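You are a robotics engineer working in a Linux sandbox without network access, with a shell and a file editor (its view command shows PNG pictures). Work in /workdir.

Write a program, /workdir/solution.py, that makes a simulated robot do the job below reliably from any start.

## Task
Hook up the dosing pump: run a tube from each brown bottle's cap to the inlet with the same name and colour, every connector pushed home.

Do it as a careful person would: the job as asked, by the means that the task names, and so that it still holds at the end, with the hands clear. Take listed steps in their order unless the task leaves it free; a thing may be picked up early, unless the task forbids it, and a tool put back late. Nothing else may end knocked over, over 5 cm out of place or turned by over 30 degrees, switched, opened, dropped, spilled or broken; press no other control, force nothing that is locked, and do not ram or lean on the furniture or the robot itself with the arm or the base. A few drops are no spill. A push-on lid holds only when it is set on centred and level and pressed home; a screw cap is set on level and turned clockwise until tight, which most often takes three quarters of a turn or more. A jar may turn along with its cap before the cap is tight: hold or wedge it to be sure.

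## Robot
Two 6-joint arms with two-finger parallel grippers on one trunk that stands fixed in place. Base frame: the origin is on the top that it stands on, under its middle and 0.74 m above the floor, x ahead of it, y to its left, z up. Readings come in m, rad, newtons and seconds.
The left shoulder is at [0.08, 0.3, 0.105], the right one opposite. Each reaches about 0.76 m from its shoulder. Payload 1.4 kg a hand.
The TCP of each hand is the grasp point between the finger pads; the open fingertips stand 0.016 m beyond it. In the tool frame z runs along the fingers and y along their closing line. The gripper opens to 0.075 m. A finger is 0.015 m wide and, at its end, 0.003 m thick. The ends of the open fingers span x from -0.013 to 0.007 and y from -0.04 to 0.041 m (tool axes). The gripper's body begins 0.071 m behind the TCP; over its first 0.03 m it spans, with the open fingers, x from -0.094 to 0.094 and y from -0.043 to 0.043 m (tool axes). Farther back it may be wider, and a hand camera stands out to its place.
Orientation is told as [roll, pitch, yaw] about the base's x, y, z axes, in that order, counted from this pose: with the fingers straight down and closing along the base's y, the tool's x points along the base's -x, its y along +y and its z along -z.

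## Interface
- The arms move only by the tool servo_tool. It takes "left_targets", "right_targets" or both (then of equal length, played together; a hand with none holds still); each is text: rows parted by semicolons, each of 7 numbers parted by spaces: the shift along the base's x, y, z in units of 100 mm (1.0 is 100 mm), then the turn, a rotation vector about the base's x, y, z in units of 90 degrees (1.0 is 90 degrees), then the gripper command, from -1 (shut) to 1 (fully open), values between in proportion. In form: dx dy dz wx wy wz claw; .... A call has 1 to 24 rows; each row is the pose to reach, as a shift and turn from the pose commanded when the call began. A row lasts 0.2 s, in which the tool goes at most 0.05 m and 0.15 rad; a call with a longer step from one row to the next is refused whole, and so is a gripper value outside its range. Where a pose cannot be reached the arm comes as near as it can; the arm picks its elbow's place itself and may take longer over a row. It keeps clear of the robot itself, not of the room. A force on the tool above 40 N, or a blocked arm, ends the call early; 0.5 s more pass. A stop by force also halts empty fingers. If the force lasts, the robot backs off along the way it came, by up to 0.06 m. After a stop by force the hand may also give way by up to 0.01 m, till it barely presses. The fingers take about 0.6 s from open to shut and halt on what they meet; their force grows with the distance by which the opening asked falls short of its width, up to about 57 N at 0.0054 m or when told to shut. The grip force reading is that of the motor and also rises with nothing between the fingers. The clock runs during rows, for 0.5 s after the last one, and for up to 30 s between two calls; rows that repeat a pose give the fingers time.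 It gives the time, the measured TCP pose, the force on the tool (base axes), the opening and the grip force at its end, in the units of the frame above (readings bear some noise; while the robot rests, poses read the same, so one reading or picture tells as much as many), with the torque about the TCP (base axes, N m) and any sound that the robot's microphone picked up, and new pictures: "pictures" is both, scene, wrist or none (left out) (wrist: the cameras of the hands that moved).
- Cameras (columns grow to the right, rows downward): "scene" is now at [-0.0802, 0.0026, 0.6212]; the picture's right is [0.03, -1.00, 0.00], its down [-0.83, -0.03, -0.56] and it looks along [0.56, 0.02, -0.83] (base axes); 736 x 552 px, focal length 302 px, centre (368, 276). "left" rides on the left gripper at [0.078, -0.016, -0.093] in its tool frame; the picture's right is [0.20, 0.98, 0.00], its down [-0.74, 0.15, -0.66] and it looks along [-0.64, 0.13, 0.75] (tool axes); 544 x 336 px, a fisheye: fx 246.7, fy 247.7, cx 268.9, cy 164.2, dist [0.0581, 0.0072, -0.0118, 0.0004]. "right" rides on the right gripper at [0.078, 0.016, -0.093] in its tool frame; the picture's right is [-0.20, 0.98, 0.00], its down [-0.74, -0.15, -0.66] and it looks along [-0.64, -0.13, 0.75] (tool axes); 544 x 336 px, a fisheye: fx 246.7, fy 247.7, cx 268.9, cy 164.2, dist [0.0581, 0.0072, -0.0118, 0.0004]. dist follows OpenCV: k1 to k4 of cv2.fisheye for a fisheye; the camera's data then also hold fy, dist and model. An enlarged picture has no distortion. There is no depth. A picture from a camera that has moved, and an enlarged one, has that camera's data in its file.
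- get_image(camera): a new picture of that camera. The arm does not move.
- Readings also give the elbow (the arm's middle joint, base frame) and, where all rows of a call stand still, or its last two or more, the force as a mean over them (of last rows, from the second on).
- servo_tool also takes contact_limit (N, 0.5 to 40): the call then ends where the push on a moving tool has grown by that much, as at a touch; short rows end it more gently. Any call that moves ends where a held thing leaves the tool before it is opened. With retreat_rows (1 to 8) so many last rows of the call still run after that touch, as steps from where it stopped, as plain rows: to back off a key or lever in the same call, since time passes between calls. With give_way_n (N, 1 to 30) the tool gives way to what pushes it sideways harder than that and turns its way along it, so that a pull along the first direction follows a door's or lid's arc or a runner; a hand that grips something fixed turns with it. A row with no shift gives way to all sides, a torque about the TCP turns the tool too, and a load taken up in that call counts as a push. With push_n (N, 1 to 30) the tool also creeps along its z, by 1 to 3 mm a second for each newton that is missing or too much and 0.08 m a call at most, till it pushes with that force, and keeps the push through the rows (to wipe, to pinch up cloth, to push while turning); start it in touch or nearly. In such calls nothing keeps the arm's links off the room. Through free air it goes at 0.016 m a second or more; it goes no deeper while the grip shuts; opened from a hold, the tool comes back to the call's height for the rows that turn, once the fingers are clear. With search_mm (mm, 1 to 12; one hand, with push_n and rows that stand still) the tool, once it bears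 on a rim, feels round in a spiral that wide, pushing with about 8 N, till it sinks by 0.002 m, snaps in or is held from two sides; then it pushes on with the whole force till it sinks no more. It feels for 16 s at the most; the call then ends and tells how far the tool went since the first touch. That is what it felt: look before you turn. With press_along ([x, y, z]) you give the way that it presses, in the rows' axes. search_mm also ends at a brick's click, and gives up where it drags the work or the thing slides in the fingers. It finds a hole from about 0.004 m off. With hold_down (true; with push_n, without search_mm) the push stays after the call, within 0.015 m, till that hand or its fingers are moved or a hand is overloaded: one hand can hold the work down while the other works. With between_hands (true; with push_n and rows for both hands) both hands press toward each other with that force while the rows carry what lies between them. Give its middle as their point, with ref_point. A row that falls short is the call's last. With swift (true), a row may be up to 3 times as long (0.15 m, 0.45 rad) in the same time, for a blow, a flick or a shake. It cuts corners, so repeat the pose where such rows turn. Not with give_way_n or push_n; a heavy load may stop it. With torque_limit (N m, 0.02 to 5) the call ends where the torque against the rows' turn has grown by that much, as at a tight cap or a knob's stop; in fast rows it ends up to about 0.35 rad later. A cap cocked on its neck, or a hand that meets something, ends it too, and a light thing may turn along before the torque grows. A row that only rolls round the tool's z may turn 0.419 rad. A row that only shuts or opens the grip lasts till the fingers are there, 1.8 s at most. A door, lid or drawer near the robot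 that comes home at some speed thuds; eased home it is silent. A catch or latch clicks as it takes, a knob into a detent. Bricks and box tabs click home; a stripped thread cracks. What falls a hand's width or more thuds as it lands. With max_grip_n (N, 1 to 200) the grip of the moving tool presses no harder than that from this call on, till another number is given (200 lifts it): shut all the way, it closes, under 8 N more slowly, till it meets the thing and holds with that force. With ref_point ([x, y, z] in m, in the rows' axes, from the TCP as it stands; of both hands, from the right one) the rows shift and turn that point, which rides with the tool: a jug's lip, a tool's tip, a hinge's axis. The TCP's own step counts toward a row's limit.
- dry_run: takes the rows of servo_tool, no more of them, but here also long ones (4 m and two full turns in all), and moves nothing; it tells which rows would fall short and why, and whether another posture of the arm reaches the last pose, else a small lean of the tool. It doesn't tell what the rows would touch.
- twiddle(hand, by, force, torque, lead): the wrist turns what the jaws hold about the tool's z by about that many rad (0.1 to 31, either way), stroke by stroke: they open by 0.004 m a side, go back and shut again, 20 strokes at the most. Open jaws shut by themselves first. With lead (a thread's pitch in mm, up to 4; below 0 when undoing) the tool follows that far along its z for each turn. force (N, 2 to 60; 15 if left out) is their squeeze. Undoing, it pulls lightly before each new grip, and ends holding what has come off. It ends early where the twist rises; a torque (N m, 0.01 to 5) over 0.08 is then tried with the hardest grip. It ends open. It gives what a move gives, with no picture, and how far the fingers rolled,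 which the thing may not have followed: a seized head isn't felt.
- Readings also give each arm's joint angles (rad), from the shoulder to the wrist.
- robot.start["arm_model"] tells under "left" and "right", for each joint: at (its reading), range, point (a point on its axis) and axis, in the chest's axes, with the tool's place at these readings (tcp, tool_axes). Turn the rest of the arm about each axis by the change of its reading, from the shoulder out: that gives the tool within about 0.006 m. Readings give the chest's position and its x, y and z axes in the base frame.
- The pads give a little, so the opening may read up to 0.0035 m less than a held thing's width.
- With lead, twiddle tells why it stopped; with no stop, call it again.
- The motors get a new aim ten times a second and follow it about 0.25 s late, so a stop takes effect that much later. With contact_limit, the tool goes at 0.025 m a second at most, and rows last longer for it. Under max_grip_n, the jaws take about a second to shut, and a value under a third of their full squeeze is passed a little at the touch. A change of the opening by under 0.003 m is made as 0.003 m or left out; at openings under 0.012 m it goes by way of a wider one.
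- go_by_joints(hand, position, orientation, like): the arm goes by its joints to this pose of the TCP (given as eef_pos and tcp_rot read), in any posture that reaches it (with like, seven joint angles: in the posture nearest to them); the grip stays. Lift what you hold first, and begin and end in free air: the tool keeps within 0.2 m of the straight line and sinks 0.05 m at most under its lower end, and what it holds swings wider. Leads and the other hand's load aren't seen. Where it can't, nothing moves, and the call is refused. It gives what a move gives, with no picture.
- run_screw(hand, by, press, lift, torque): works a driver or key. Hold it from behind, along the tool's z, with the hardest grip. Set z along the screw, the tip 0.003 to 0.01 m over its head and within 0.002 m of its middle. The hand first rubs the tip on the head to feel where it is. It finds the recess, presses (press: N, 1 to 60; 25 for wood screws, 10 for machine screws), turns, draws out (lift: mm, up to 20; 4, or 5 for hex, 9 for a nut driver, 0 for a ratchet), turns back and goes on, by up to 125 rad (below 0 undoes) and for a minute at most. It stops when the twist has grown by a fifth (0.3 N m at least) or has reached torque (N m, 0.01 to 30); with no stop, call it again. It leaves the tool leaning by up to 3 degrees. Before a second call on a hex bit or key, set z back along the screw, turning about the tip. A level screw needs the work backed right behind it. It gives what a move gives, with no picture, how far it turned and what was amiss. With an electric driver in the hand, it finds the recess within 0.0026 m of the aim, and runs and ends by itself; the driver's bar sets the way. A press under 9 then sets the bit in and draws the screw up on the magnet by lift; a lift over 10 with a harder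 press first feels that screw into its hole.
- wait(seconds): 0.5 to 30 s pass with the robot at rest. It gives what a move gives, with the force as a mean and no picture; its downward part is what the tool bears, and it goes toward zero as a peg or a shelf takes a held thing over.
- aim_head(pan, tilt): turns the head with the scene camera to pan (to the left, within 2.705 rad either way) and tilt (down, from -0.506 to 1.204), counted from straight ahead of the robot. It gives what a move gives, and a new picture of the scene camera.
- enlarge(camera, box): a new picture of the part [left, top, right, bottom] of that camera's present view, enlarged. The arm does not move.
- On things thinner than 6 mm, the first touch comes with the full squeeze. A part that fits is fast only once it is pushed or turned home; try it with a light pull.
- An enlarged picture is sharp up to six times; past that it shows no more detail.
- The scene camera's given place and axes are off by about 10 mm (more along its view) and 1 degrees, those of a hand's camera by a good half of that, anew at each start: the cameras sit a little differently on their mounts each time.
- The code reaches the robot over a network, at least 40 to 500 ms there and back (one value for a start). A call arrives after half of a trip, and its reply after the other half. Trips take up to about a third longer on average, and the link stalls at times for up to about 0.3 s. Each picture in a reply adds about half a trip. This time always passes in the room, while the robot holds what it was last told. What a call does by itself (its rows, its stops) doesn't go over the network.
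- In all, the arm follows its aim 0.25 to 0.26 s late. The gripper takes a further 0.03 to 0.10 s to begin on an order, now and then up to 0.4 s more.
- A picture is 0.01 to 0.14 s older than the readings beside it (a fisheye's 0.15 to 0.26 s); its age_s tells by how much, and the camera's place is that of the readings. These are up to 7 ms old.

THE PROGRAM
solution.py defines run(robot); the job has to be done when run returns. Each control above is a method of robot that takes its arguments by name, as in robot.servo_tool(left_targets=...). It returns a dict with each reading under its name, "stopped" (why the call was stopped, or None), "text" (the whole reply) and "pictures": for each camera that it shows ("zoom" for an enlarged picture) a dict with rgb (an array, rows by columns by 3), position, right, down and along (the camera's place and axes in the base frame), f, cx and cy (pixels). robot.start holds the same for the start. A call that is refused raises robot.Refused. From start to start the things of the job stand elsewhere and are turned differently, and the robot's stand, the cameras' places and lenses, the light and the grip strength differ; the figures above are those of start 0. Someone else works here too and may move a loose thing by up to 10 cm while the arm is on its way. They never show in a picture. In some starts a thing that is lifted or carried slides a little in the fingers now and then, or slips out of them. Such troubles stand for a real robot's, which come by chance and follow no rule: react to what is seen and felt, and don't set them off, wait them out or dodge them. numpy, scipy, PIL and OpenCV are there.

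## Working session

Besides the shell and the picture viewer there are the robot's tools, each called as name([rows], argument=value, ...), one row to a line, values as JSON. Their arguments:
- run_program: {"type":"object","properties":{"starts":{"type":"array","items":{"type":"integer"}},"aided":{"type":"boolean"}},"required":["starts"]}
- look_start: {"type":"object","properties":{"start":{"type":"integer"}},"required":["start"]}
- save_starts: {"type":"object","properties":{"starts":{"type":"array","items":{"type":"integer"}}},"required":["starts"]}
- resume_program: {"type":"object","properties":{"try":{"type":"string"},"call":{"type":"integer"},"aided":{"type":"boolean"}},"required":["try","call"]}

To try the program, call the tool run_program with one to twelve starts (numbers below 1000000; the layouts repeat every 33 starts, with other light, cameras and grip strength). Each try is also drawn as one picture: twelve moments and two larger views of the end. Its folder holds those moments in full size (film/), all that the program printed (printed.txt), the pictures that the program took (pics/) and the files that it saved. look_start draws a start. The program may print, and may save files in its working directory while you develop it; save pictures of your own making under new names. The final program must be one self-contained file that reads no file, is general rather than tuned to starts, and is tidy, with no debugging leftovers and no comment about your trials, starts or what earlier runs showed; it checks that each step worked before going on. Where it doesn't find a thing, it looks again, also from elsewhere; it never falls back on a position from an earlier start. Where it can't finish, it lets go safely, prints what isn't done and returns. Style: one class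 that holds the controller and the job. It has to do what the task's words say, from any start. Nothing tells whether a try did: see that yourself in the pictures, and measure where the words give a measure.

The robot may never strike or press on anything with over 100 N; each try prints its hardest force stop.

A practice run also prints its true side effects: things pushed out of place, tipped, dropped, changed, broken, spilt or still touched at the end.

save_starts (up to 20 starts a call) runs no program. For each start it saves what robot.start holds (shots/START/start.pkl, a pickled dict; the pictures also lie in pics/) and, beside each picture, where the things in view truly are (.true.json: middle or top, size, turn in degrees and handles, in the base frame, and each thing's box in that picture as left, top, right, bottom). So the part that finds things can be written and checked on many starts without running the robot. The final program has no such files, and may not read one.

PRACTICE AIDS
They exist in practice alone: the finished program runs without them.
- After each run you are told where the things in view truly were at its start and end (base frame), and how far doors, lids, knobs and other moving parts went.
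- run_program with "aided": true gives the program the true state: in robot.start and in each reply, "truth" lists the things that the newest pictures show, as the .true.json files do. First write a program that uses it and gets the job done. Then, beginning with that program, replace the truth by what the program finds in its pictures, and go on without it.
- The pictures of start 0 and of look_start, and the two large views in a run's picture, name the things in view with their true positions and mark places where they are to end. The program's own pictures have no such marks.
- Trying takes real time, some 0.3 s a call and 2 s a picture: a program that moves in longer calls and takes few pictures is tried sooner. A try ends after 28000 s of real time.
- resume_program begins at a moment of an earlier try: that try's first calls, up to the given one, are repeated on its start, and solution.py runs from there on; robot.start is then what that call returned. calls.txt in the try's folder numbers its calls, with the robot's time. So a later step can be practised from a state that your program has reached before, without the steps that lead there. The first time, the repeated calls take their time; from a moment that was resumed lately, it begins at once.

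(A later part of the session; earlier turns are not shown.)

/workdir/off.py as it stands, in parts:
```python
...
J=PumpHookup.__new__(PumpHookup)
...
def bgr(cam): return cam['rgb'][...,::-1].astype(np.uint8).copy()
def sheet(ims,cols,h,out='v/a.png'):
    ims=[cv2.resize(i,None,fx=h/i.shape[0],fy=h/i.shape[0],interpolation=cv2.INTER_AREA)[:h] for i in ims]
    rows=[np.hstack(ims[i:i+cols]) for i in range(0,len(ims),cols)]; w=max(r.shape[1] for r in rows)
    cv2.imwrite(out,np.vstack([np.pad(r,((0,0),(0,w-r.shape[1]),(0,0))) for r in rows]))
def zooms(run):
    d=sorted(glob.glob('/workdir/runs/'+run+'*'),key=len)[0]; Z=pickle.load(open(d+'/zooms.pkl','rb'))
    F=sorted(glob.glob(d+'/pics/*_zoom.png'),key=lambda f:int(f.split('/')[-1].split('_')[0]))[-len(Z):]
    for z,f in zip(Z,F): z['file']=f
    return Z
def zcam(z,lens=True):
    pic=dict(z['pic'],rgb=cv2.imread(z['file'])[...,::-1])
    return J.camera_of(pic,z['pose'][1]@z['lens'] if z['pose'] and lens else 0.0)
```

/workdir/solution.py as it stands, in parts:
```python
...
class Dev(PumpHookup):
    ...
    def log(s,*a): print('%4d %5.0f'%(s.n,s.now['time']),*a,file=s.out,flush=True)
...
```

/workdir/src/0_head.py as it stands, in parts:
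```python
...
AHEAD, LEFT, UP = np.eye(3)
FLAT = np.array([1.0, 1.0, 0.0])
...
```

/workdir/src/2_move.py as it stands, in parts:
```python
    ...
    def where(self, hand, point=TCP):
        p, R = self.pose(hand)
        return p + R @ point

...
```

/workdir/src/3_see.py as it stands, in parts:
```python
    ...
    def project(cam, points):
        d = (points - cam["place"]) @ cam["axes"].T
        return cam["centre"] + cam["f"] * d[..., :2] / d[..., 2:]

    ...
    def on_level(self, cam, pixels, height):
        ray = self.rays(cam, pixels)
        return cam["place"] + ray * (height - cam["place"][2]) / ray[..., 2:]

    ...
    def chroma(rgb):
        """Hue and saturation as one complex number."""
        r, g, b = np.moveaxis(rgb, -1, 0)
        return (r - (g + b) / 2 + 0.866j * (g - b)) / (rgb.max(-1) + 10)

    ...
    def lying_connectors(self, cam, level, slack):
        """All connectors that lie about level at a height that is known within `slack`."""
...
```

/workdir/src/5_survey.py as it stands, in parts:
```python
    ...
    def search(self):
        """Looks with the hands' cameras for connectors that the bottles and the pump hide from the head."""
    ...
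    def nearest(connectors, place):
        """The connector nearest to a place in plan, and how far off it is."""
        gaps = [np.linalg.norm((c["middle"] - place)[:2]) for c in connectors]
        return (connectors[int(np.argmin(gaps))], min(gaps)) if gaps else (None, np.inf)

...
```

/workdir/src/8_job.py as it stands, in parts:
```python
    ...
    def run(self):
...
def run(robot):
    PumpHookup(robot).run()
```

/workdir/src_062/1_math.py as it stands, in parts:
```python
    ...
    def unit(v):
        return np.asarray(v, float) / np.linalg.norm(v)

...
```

View /workdir/v/a.png

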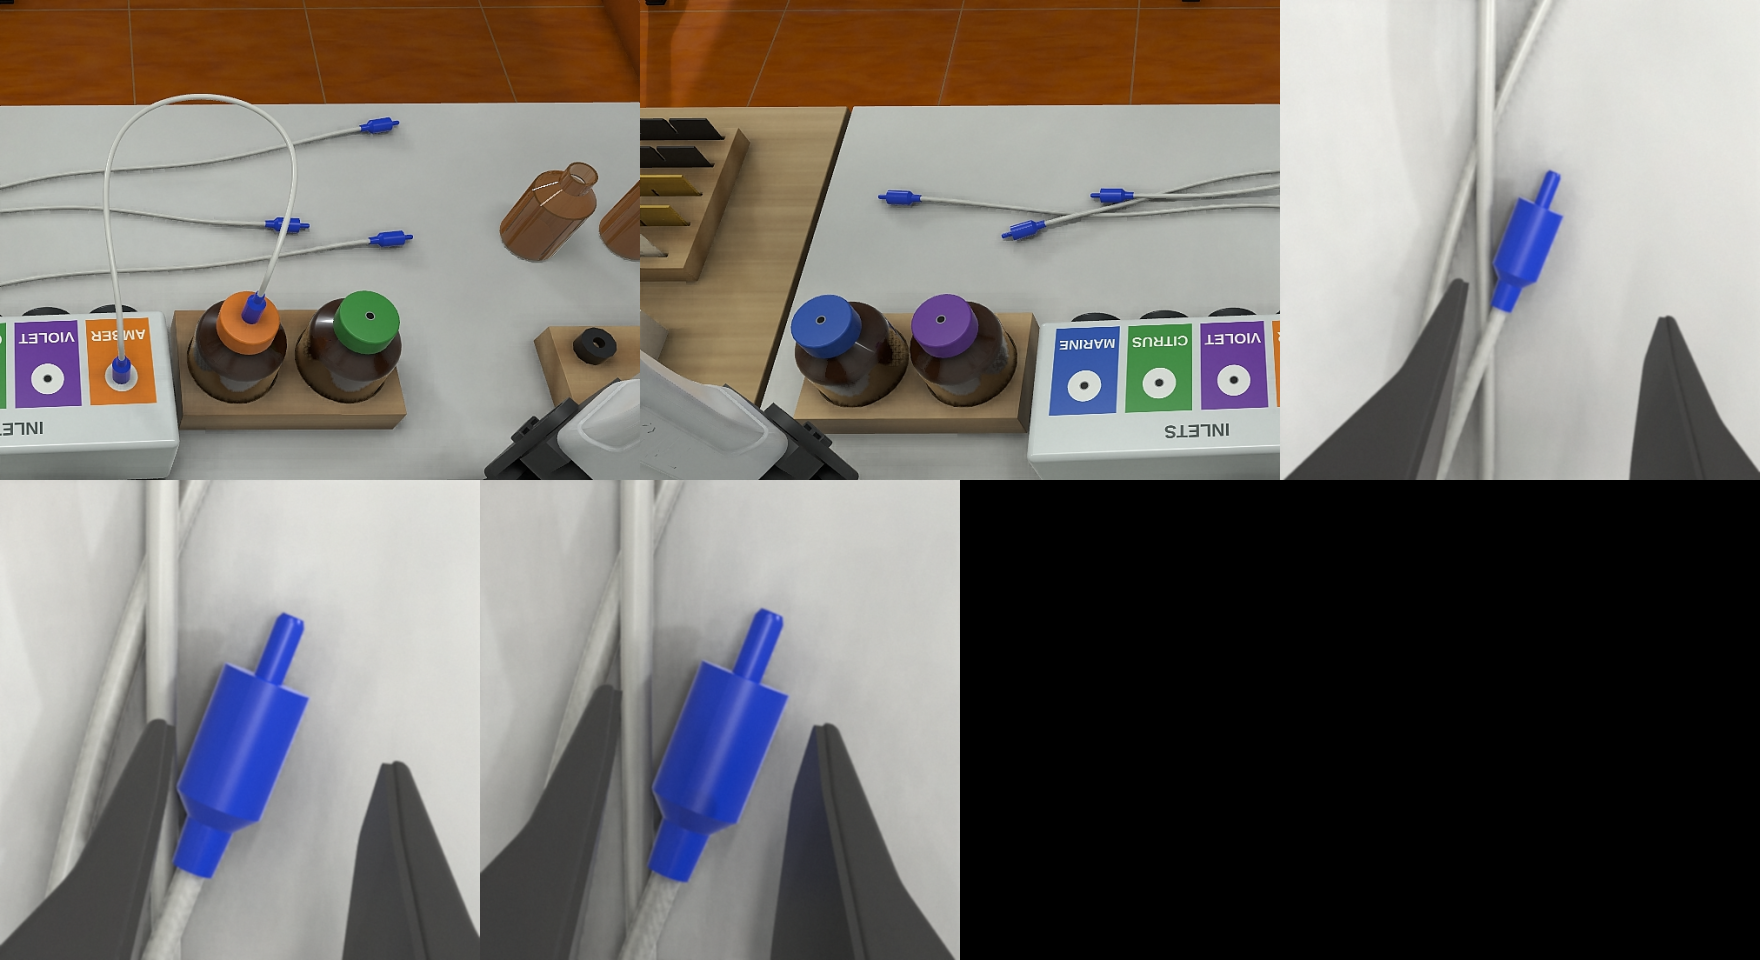

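```bash
cd /workdir && python3 - <<'E'
from off import *
ims=[]
for d in sorted(glob.glob('runs/063_start*')):
    Z=[z for z in zooms(d[5:]) if z['caller']==['survey']]
    ims.append(cv2.imread(Z[6]['file']))
sheet(ims,4,300)
E
sed -n 130,242p src/3_see.py | grep -n "def " ; grep -n "room_at\|free_spot" src/*.py | cut -c1-150
```

```text
1:            def pose(x):
4:            def misfit(x):
11:    def lying_connectors(self, cam, level, slack):
37:    def sockets_in(self, cam, level):
62:    def colouring(self, cam, socket):
70:    def spot(self, cam, socket, guess, span):
82:    def fit_socket(self, cam, socket, middle):
102:            def pose(x):
105:            def misfit(x):
src/5_survey.py:109:    def room_at(place, connectors):
src/5_survey.py:149:        spots.sort(key=lambda spot: -min(self.room_at(spot, self.lying), 0.02))
src/6_pick.py:29:                crowd = min(self.room_at(place + R @ [x, side * (grasp["opening"] / 2 + 0.0015), 0], others)
src/6_pick.py:115:    def free_spot(self, aheads, ys):
src/6_pick.py:118:                   key=lambda spot: min(self.room_at(spot, self.lying + self.misses[-3:]), 0.025))
src/6_pick.py:130:        x, y, _ = self.free_spot((0.16, 0.14, 0.18, 0.12, 0.2), self.middle + SIDE[hand] * np.array([0.2, 0.23, 0.17]))
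src/6_pick.py:141:        spot = self.free_spot((0.18, 0.19, 0.17, 0.2, 0.16, 0.21, 0.15), [-0.12 * side])
src/7_plug.py:64:        spot = self.free_spot([self.edge[hand] - 0.012], y + np.array([0.0, 0.015, -0.015, 0.03, -0.03]))
```

View /workdir/v/a.png

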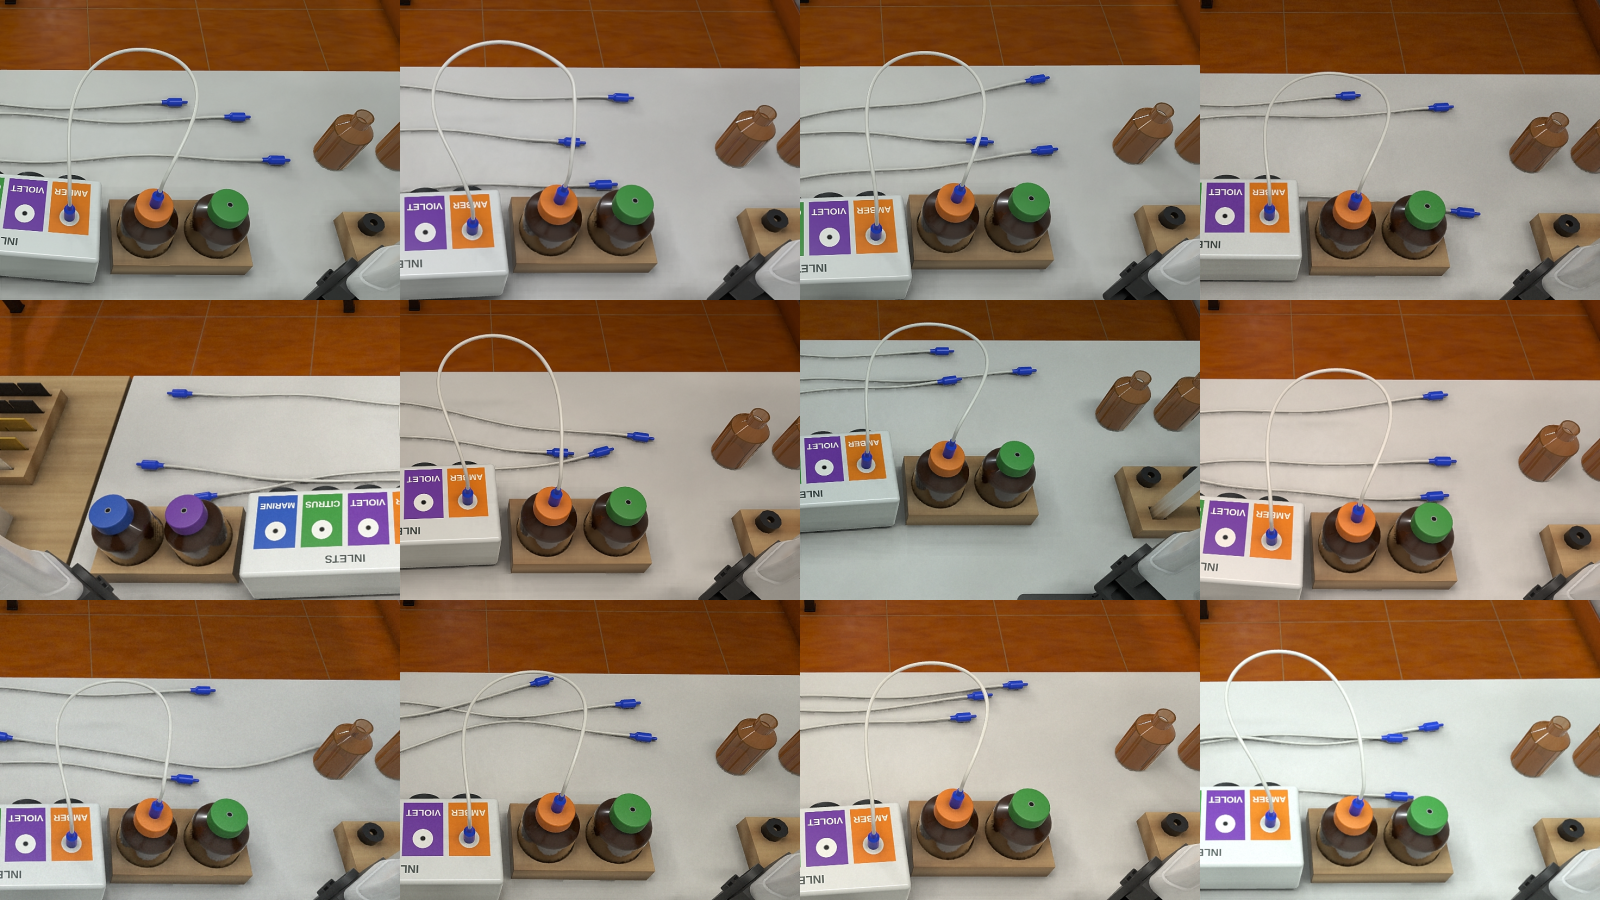

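```bash
cd /workdir && cat > st.py <<'E'
from off import *
import re
def streaks(cam):
    rgb=cv2.GaussianBlur(cam['rgb'],(0,0),1.0)
    around=cv2.morphologyEx(rgb,cv2.MORPH_CLOSE,np.ones((9,9)))
    mask=(rgb.sum(-1)<0.87*around.sum(-1))&(np.abs(J.chroma(around))<0.2)&(around.min(-1)>70)
    return mask
if __name__=='__main__':
    ims=[]
    for d in sorted(glob.glob('runs/063_start*'))[:9]:
        Z=[z for z in zooms(d[5:]) if z['caller']==['survey']]
        cam=zcam(Z[4]); im=bgr(cam); im[streaks(cam)]=(0,0,255); ims.append(im)
    sheet(ims,3,400)
    E=[]
    for f in sorted(glob.glob('runs/06[0-3]_start*/log.txt')):
        L=open(f).read().splitlines()
        for i,l in enumerate(L):
            m=re.search(r'lay_out (\w+) \((\S+) (\S+)\)',l)
            if m:
                k=re.search(r'pick \w+ \((\S+) (\S+) ',' '.join(L[i+1:i+3]))
                if k: E.append((m[1]=='left',float(k[1])-float(m[2]),float(k[2])-float(m[3])))
    E=np.array(E)
    for h in (0,1):
        e=E[E[:,0]==h]; print(h,len(e),np.percentile(e[:,1],[5,16,50,84,95]),np.percentile(e[:,2],[5,16,50,84,95]))
E
python3 st.py
```

```text
0 57 [-16.82   -9.608   3.2    17.672  24.58 ] [-22.86  -12.012  -7.2     0.708   6.84 ]
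1 51 [-12.85   3.4   12.5   28.2   33.35] [-11.4  -1.6   3.4  12.9  19.4]
```

View /workdir/v/a.png

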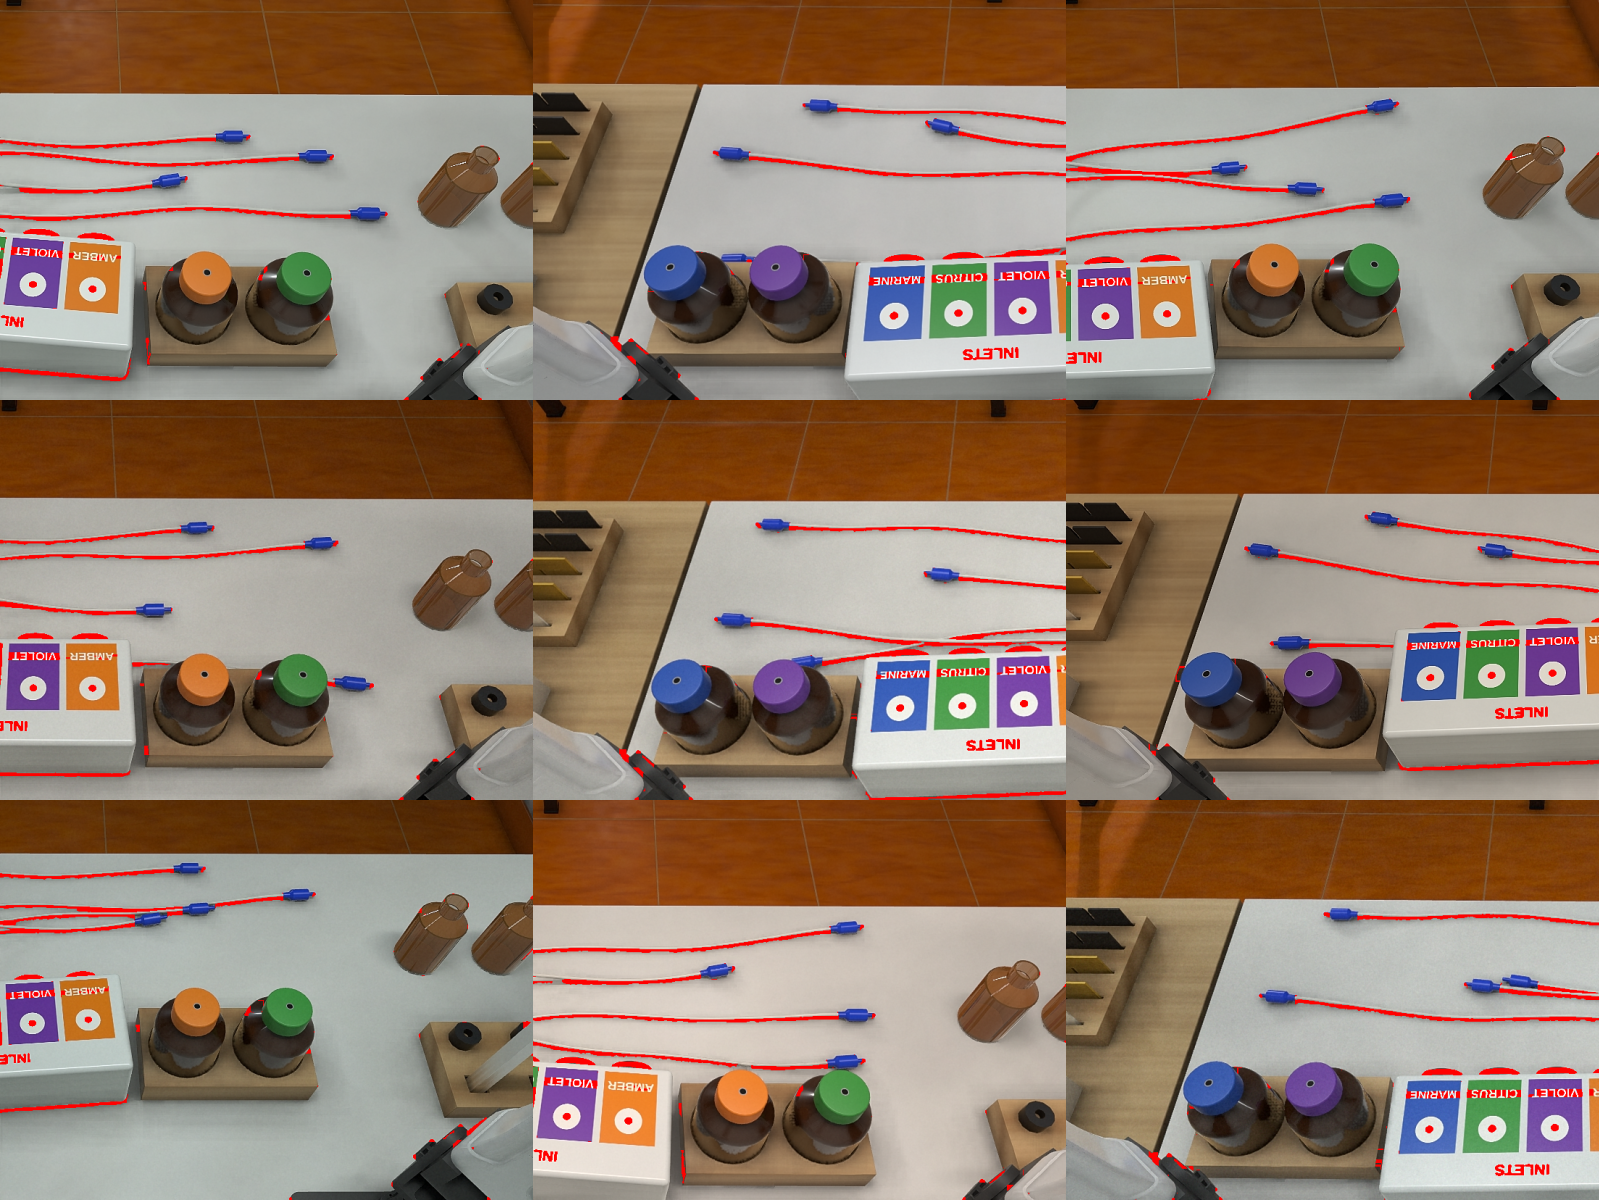

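```bash
cd /workdir && cat > st2.py <<'E'
from st import *
def room(P,c,others):
    a=J.unit(c['axis']*FLAT); d=(P-c['middle'])@np.c_[a,np.cross(UP,a)]
    u,v=d.T
    own=(np.abs(v)<np.where((u>-0.013)&(u<0.012),0.0085,0.0045))&(u<0.021)
    z=(u>-0.022)&(u<0.016)&~own
    r=np.abs(v[z]).min() if z.any() else 0.03
    return min(r,0.03)
R=[];ims=[]
for f in sorted(glob.glob('runs/06[0-3]_start*/log.txt'))+['runs/067_start56/log.txt']:
    L=open(f).read().splitlines(); run=f.split('/')[1]
    if not any(' pick ' in l for l in L): continue
    Z=[z for z in zooms(run) if z['caller']==['survey']]
    for i,l in enumerate(L):
        k=re.search(r'(\d+) +\d+ pick (\w+) \((\S+) (\S+) .*score (\S+)',l)
        if not k: continue
        n=int(k[1]); m=np.array([float(k[3]),float(k[4]),6])*1e-3
        zs=[z for z in Z if n-1<=z['n']<=n]
        best=None
        for z in zs:
            cam=zcam(z); px=J.project(cam,m)
            if 30<px[0]<706: best=cam
        if best is None: continue
        c,g=J.nearest(J.lying_connectors(best,0.006,0.0005),m)
        if g>0.005: continue
        P=J.on_level(best,np.argwhere(streaks(best))[:,::-1].astype(float),0.002)
        r=room(P,c,[]); second='lay_out' in ' '.join(L[i-2:i])
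        out=next((x for x in L[i+1:i+12] if '->' in x),'')[-16:]
        R.append((r,second,float(k[5]),run,n,out))
        if r<0.0135:
            im=bgr(best); x,y=J.project(best,m).astype(int); im=cv2.resize(im[max(y-35,0):y+35,max(x-50,0):x+50],(300,210),interpolation=cv2.INTER_CUBIC)
            cv2.putText(im,'%s %d %.1f %s'%(run[1:3]+'/'+run[9:],second,r*1e3,out[-13:]),(3,16),0,0.5,(0,0,255),1); ims.append((r,im))
for s in (0,1):
    r=np.array([x[0] for x in R if x[1]==s]); print(s,len(r),np.histogram(r,[0,.007,.01,.012,.014,.016,.02,.04])[0])
ims.sort(key=lambda x:x[0]); sheet([i for _,i in ims][:36],6,180)
E
python3 st2.py
```

```text
0 131 [117   4   0   0   0   1   9]
1 110 [74  3  1  1  2  4 25]
```

View /workdir/v/a.png

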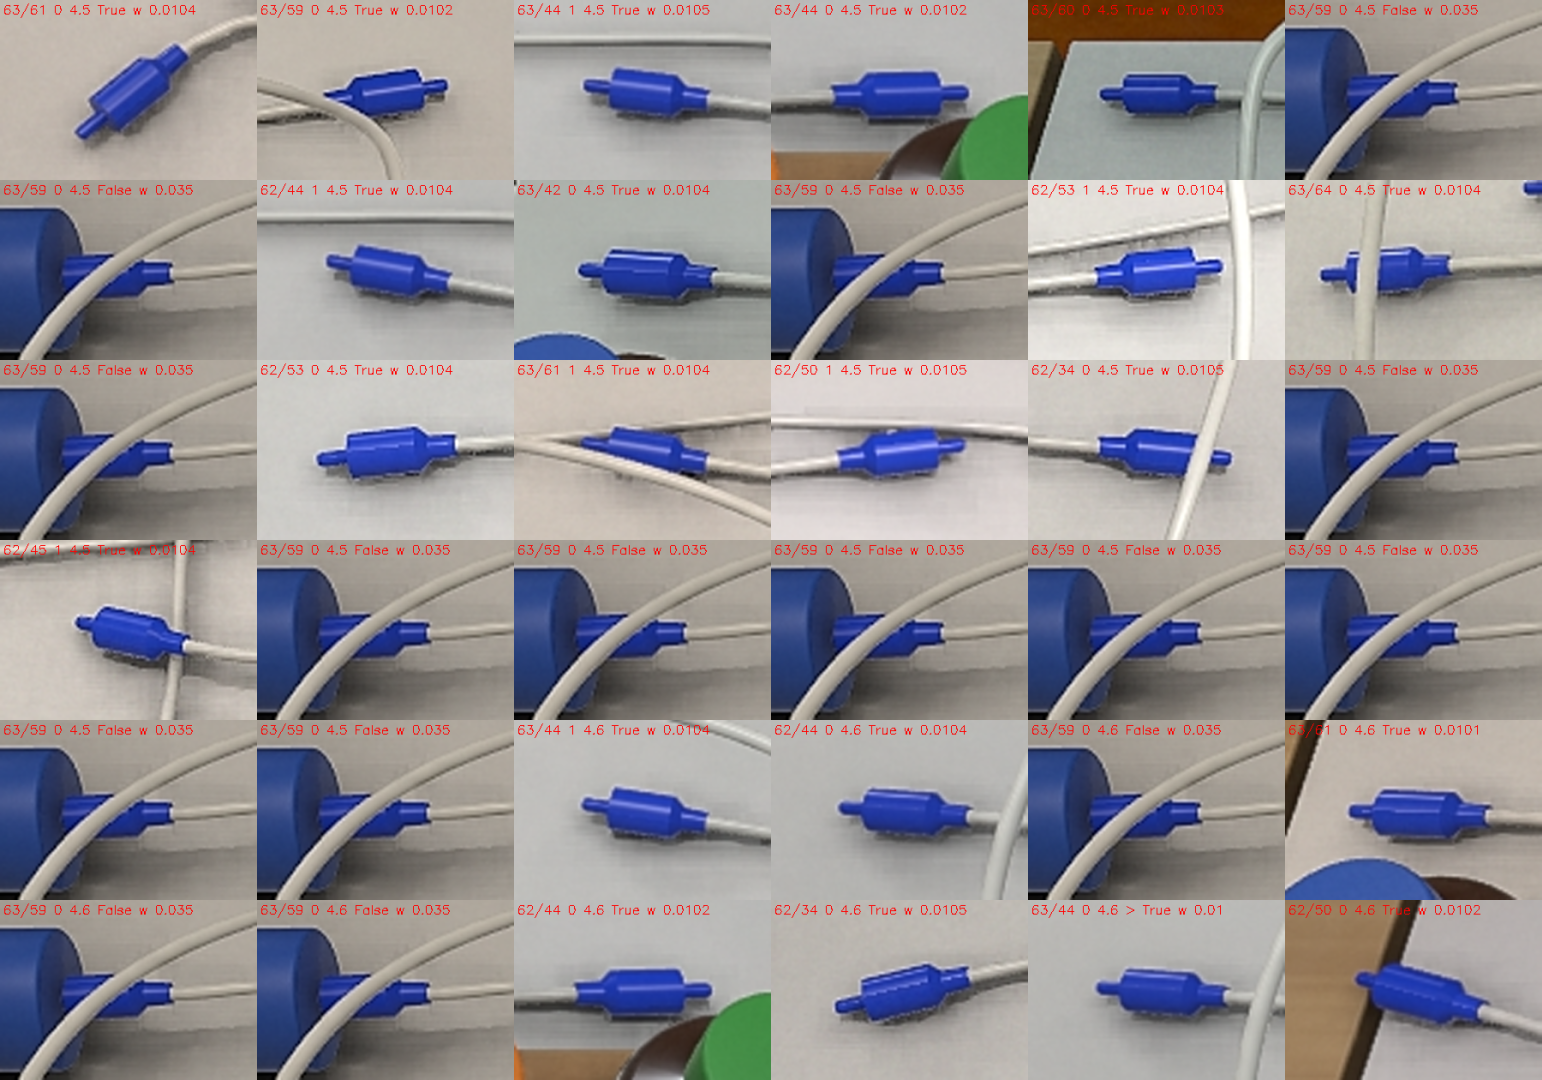

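```bash
cd /workdir && python3 - <<'E'
s=open('st.py').read()
s=s.replace("&(around.min(-1)>70)","&(around.min(-1)>70)&(np.abs(J.chroma(rgb))<0.2)")
open('st.py','w').write(s)
s=open('st2.py').read()
s=s.replace("0.0085,0.0045","0.009,0.0055").replace("r=np.abs(v[z]).min() if z.any() else 0.03","r=np.sort(np.r_[np.abs(v[z]),np.full(16,0.03)])[15]").replace("astype(float),0.002)","astype(float),0.0)").replace("if r<0.0135:","if r<0.0135 and 'True' in out:")
open('st2.py','w').write(s)
E
python3 st2.py
```

```text
0 131 [ 2  1 26  2  4  6 90]
1 110 [ 3 11  6  9  8  9 64]
```

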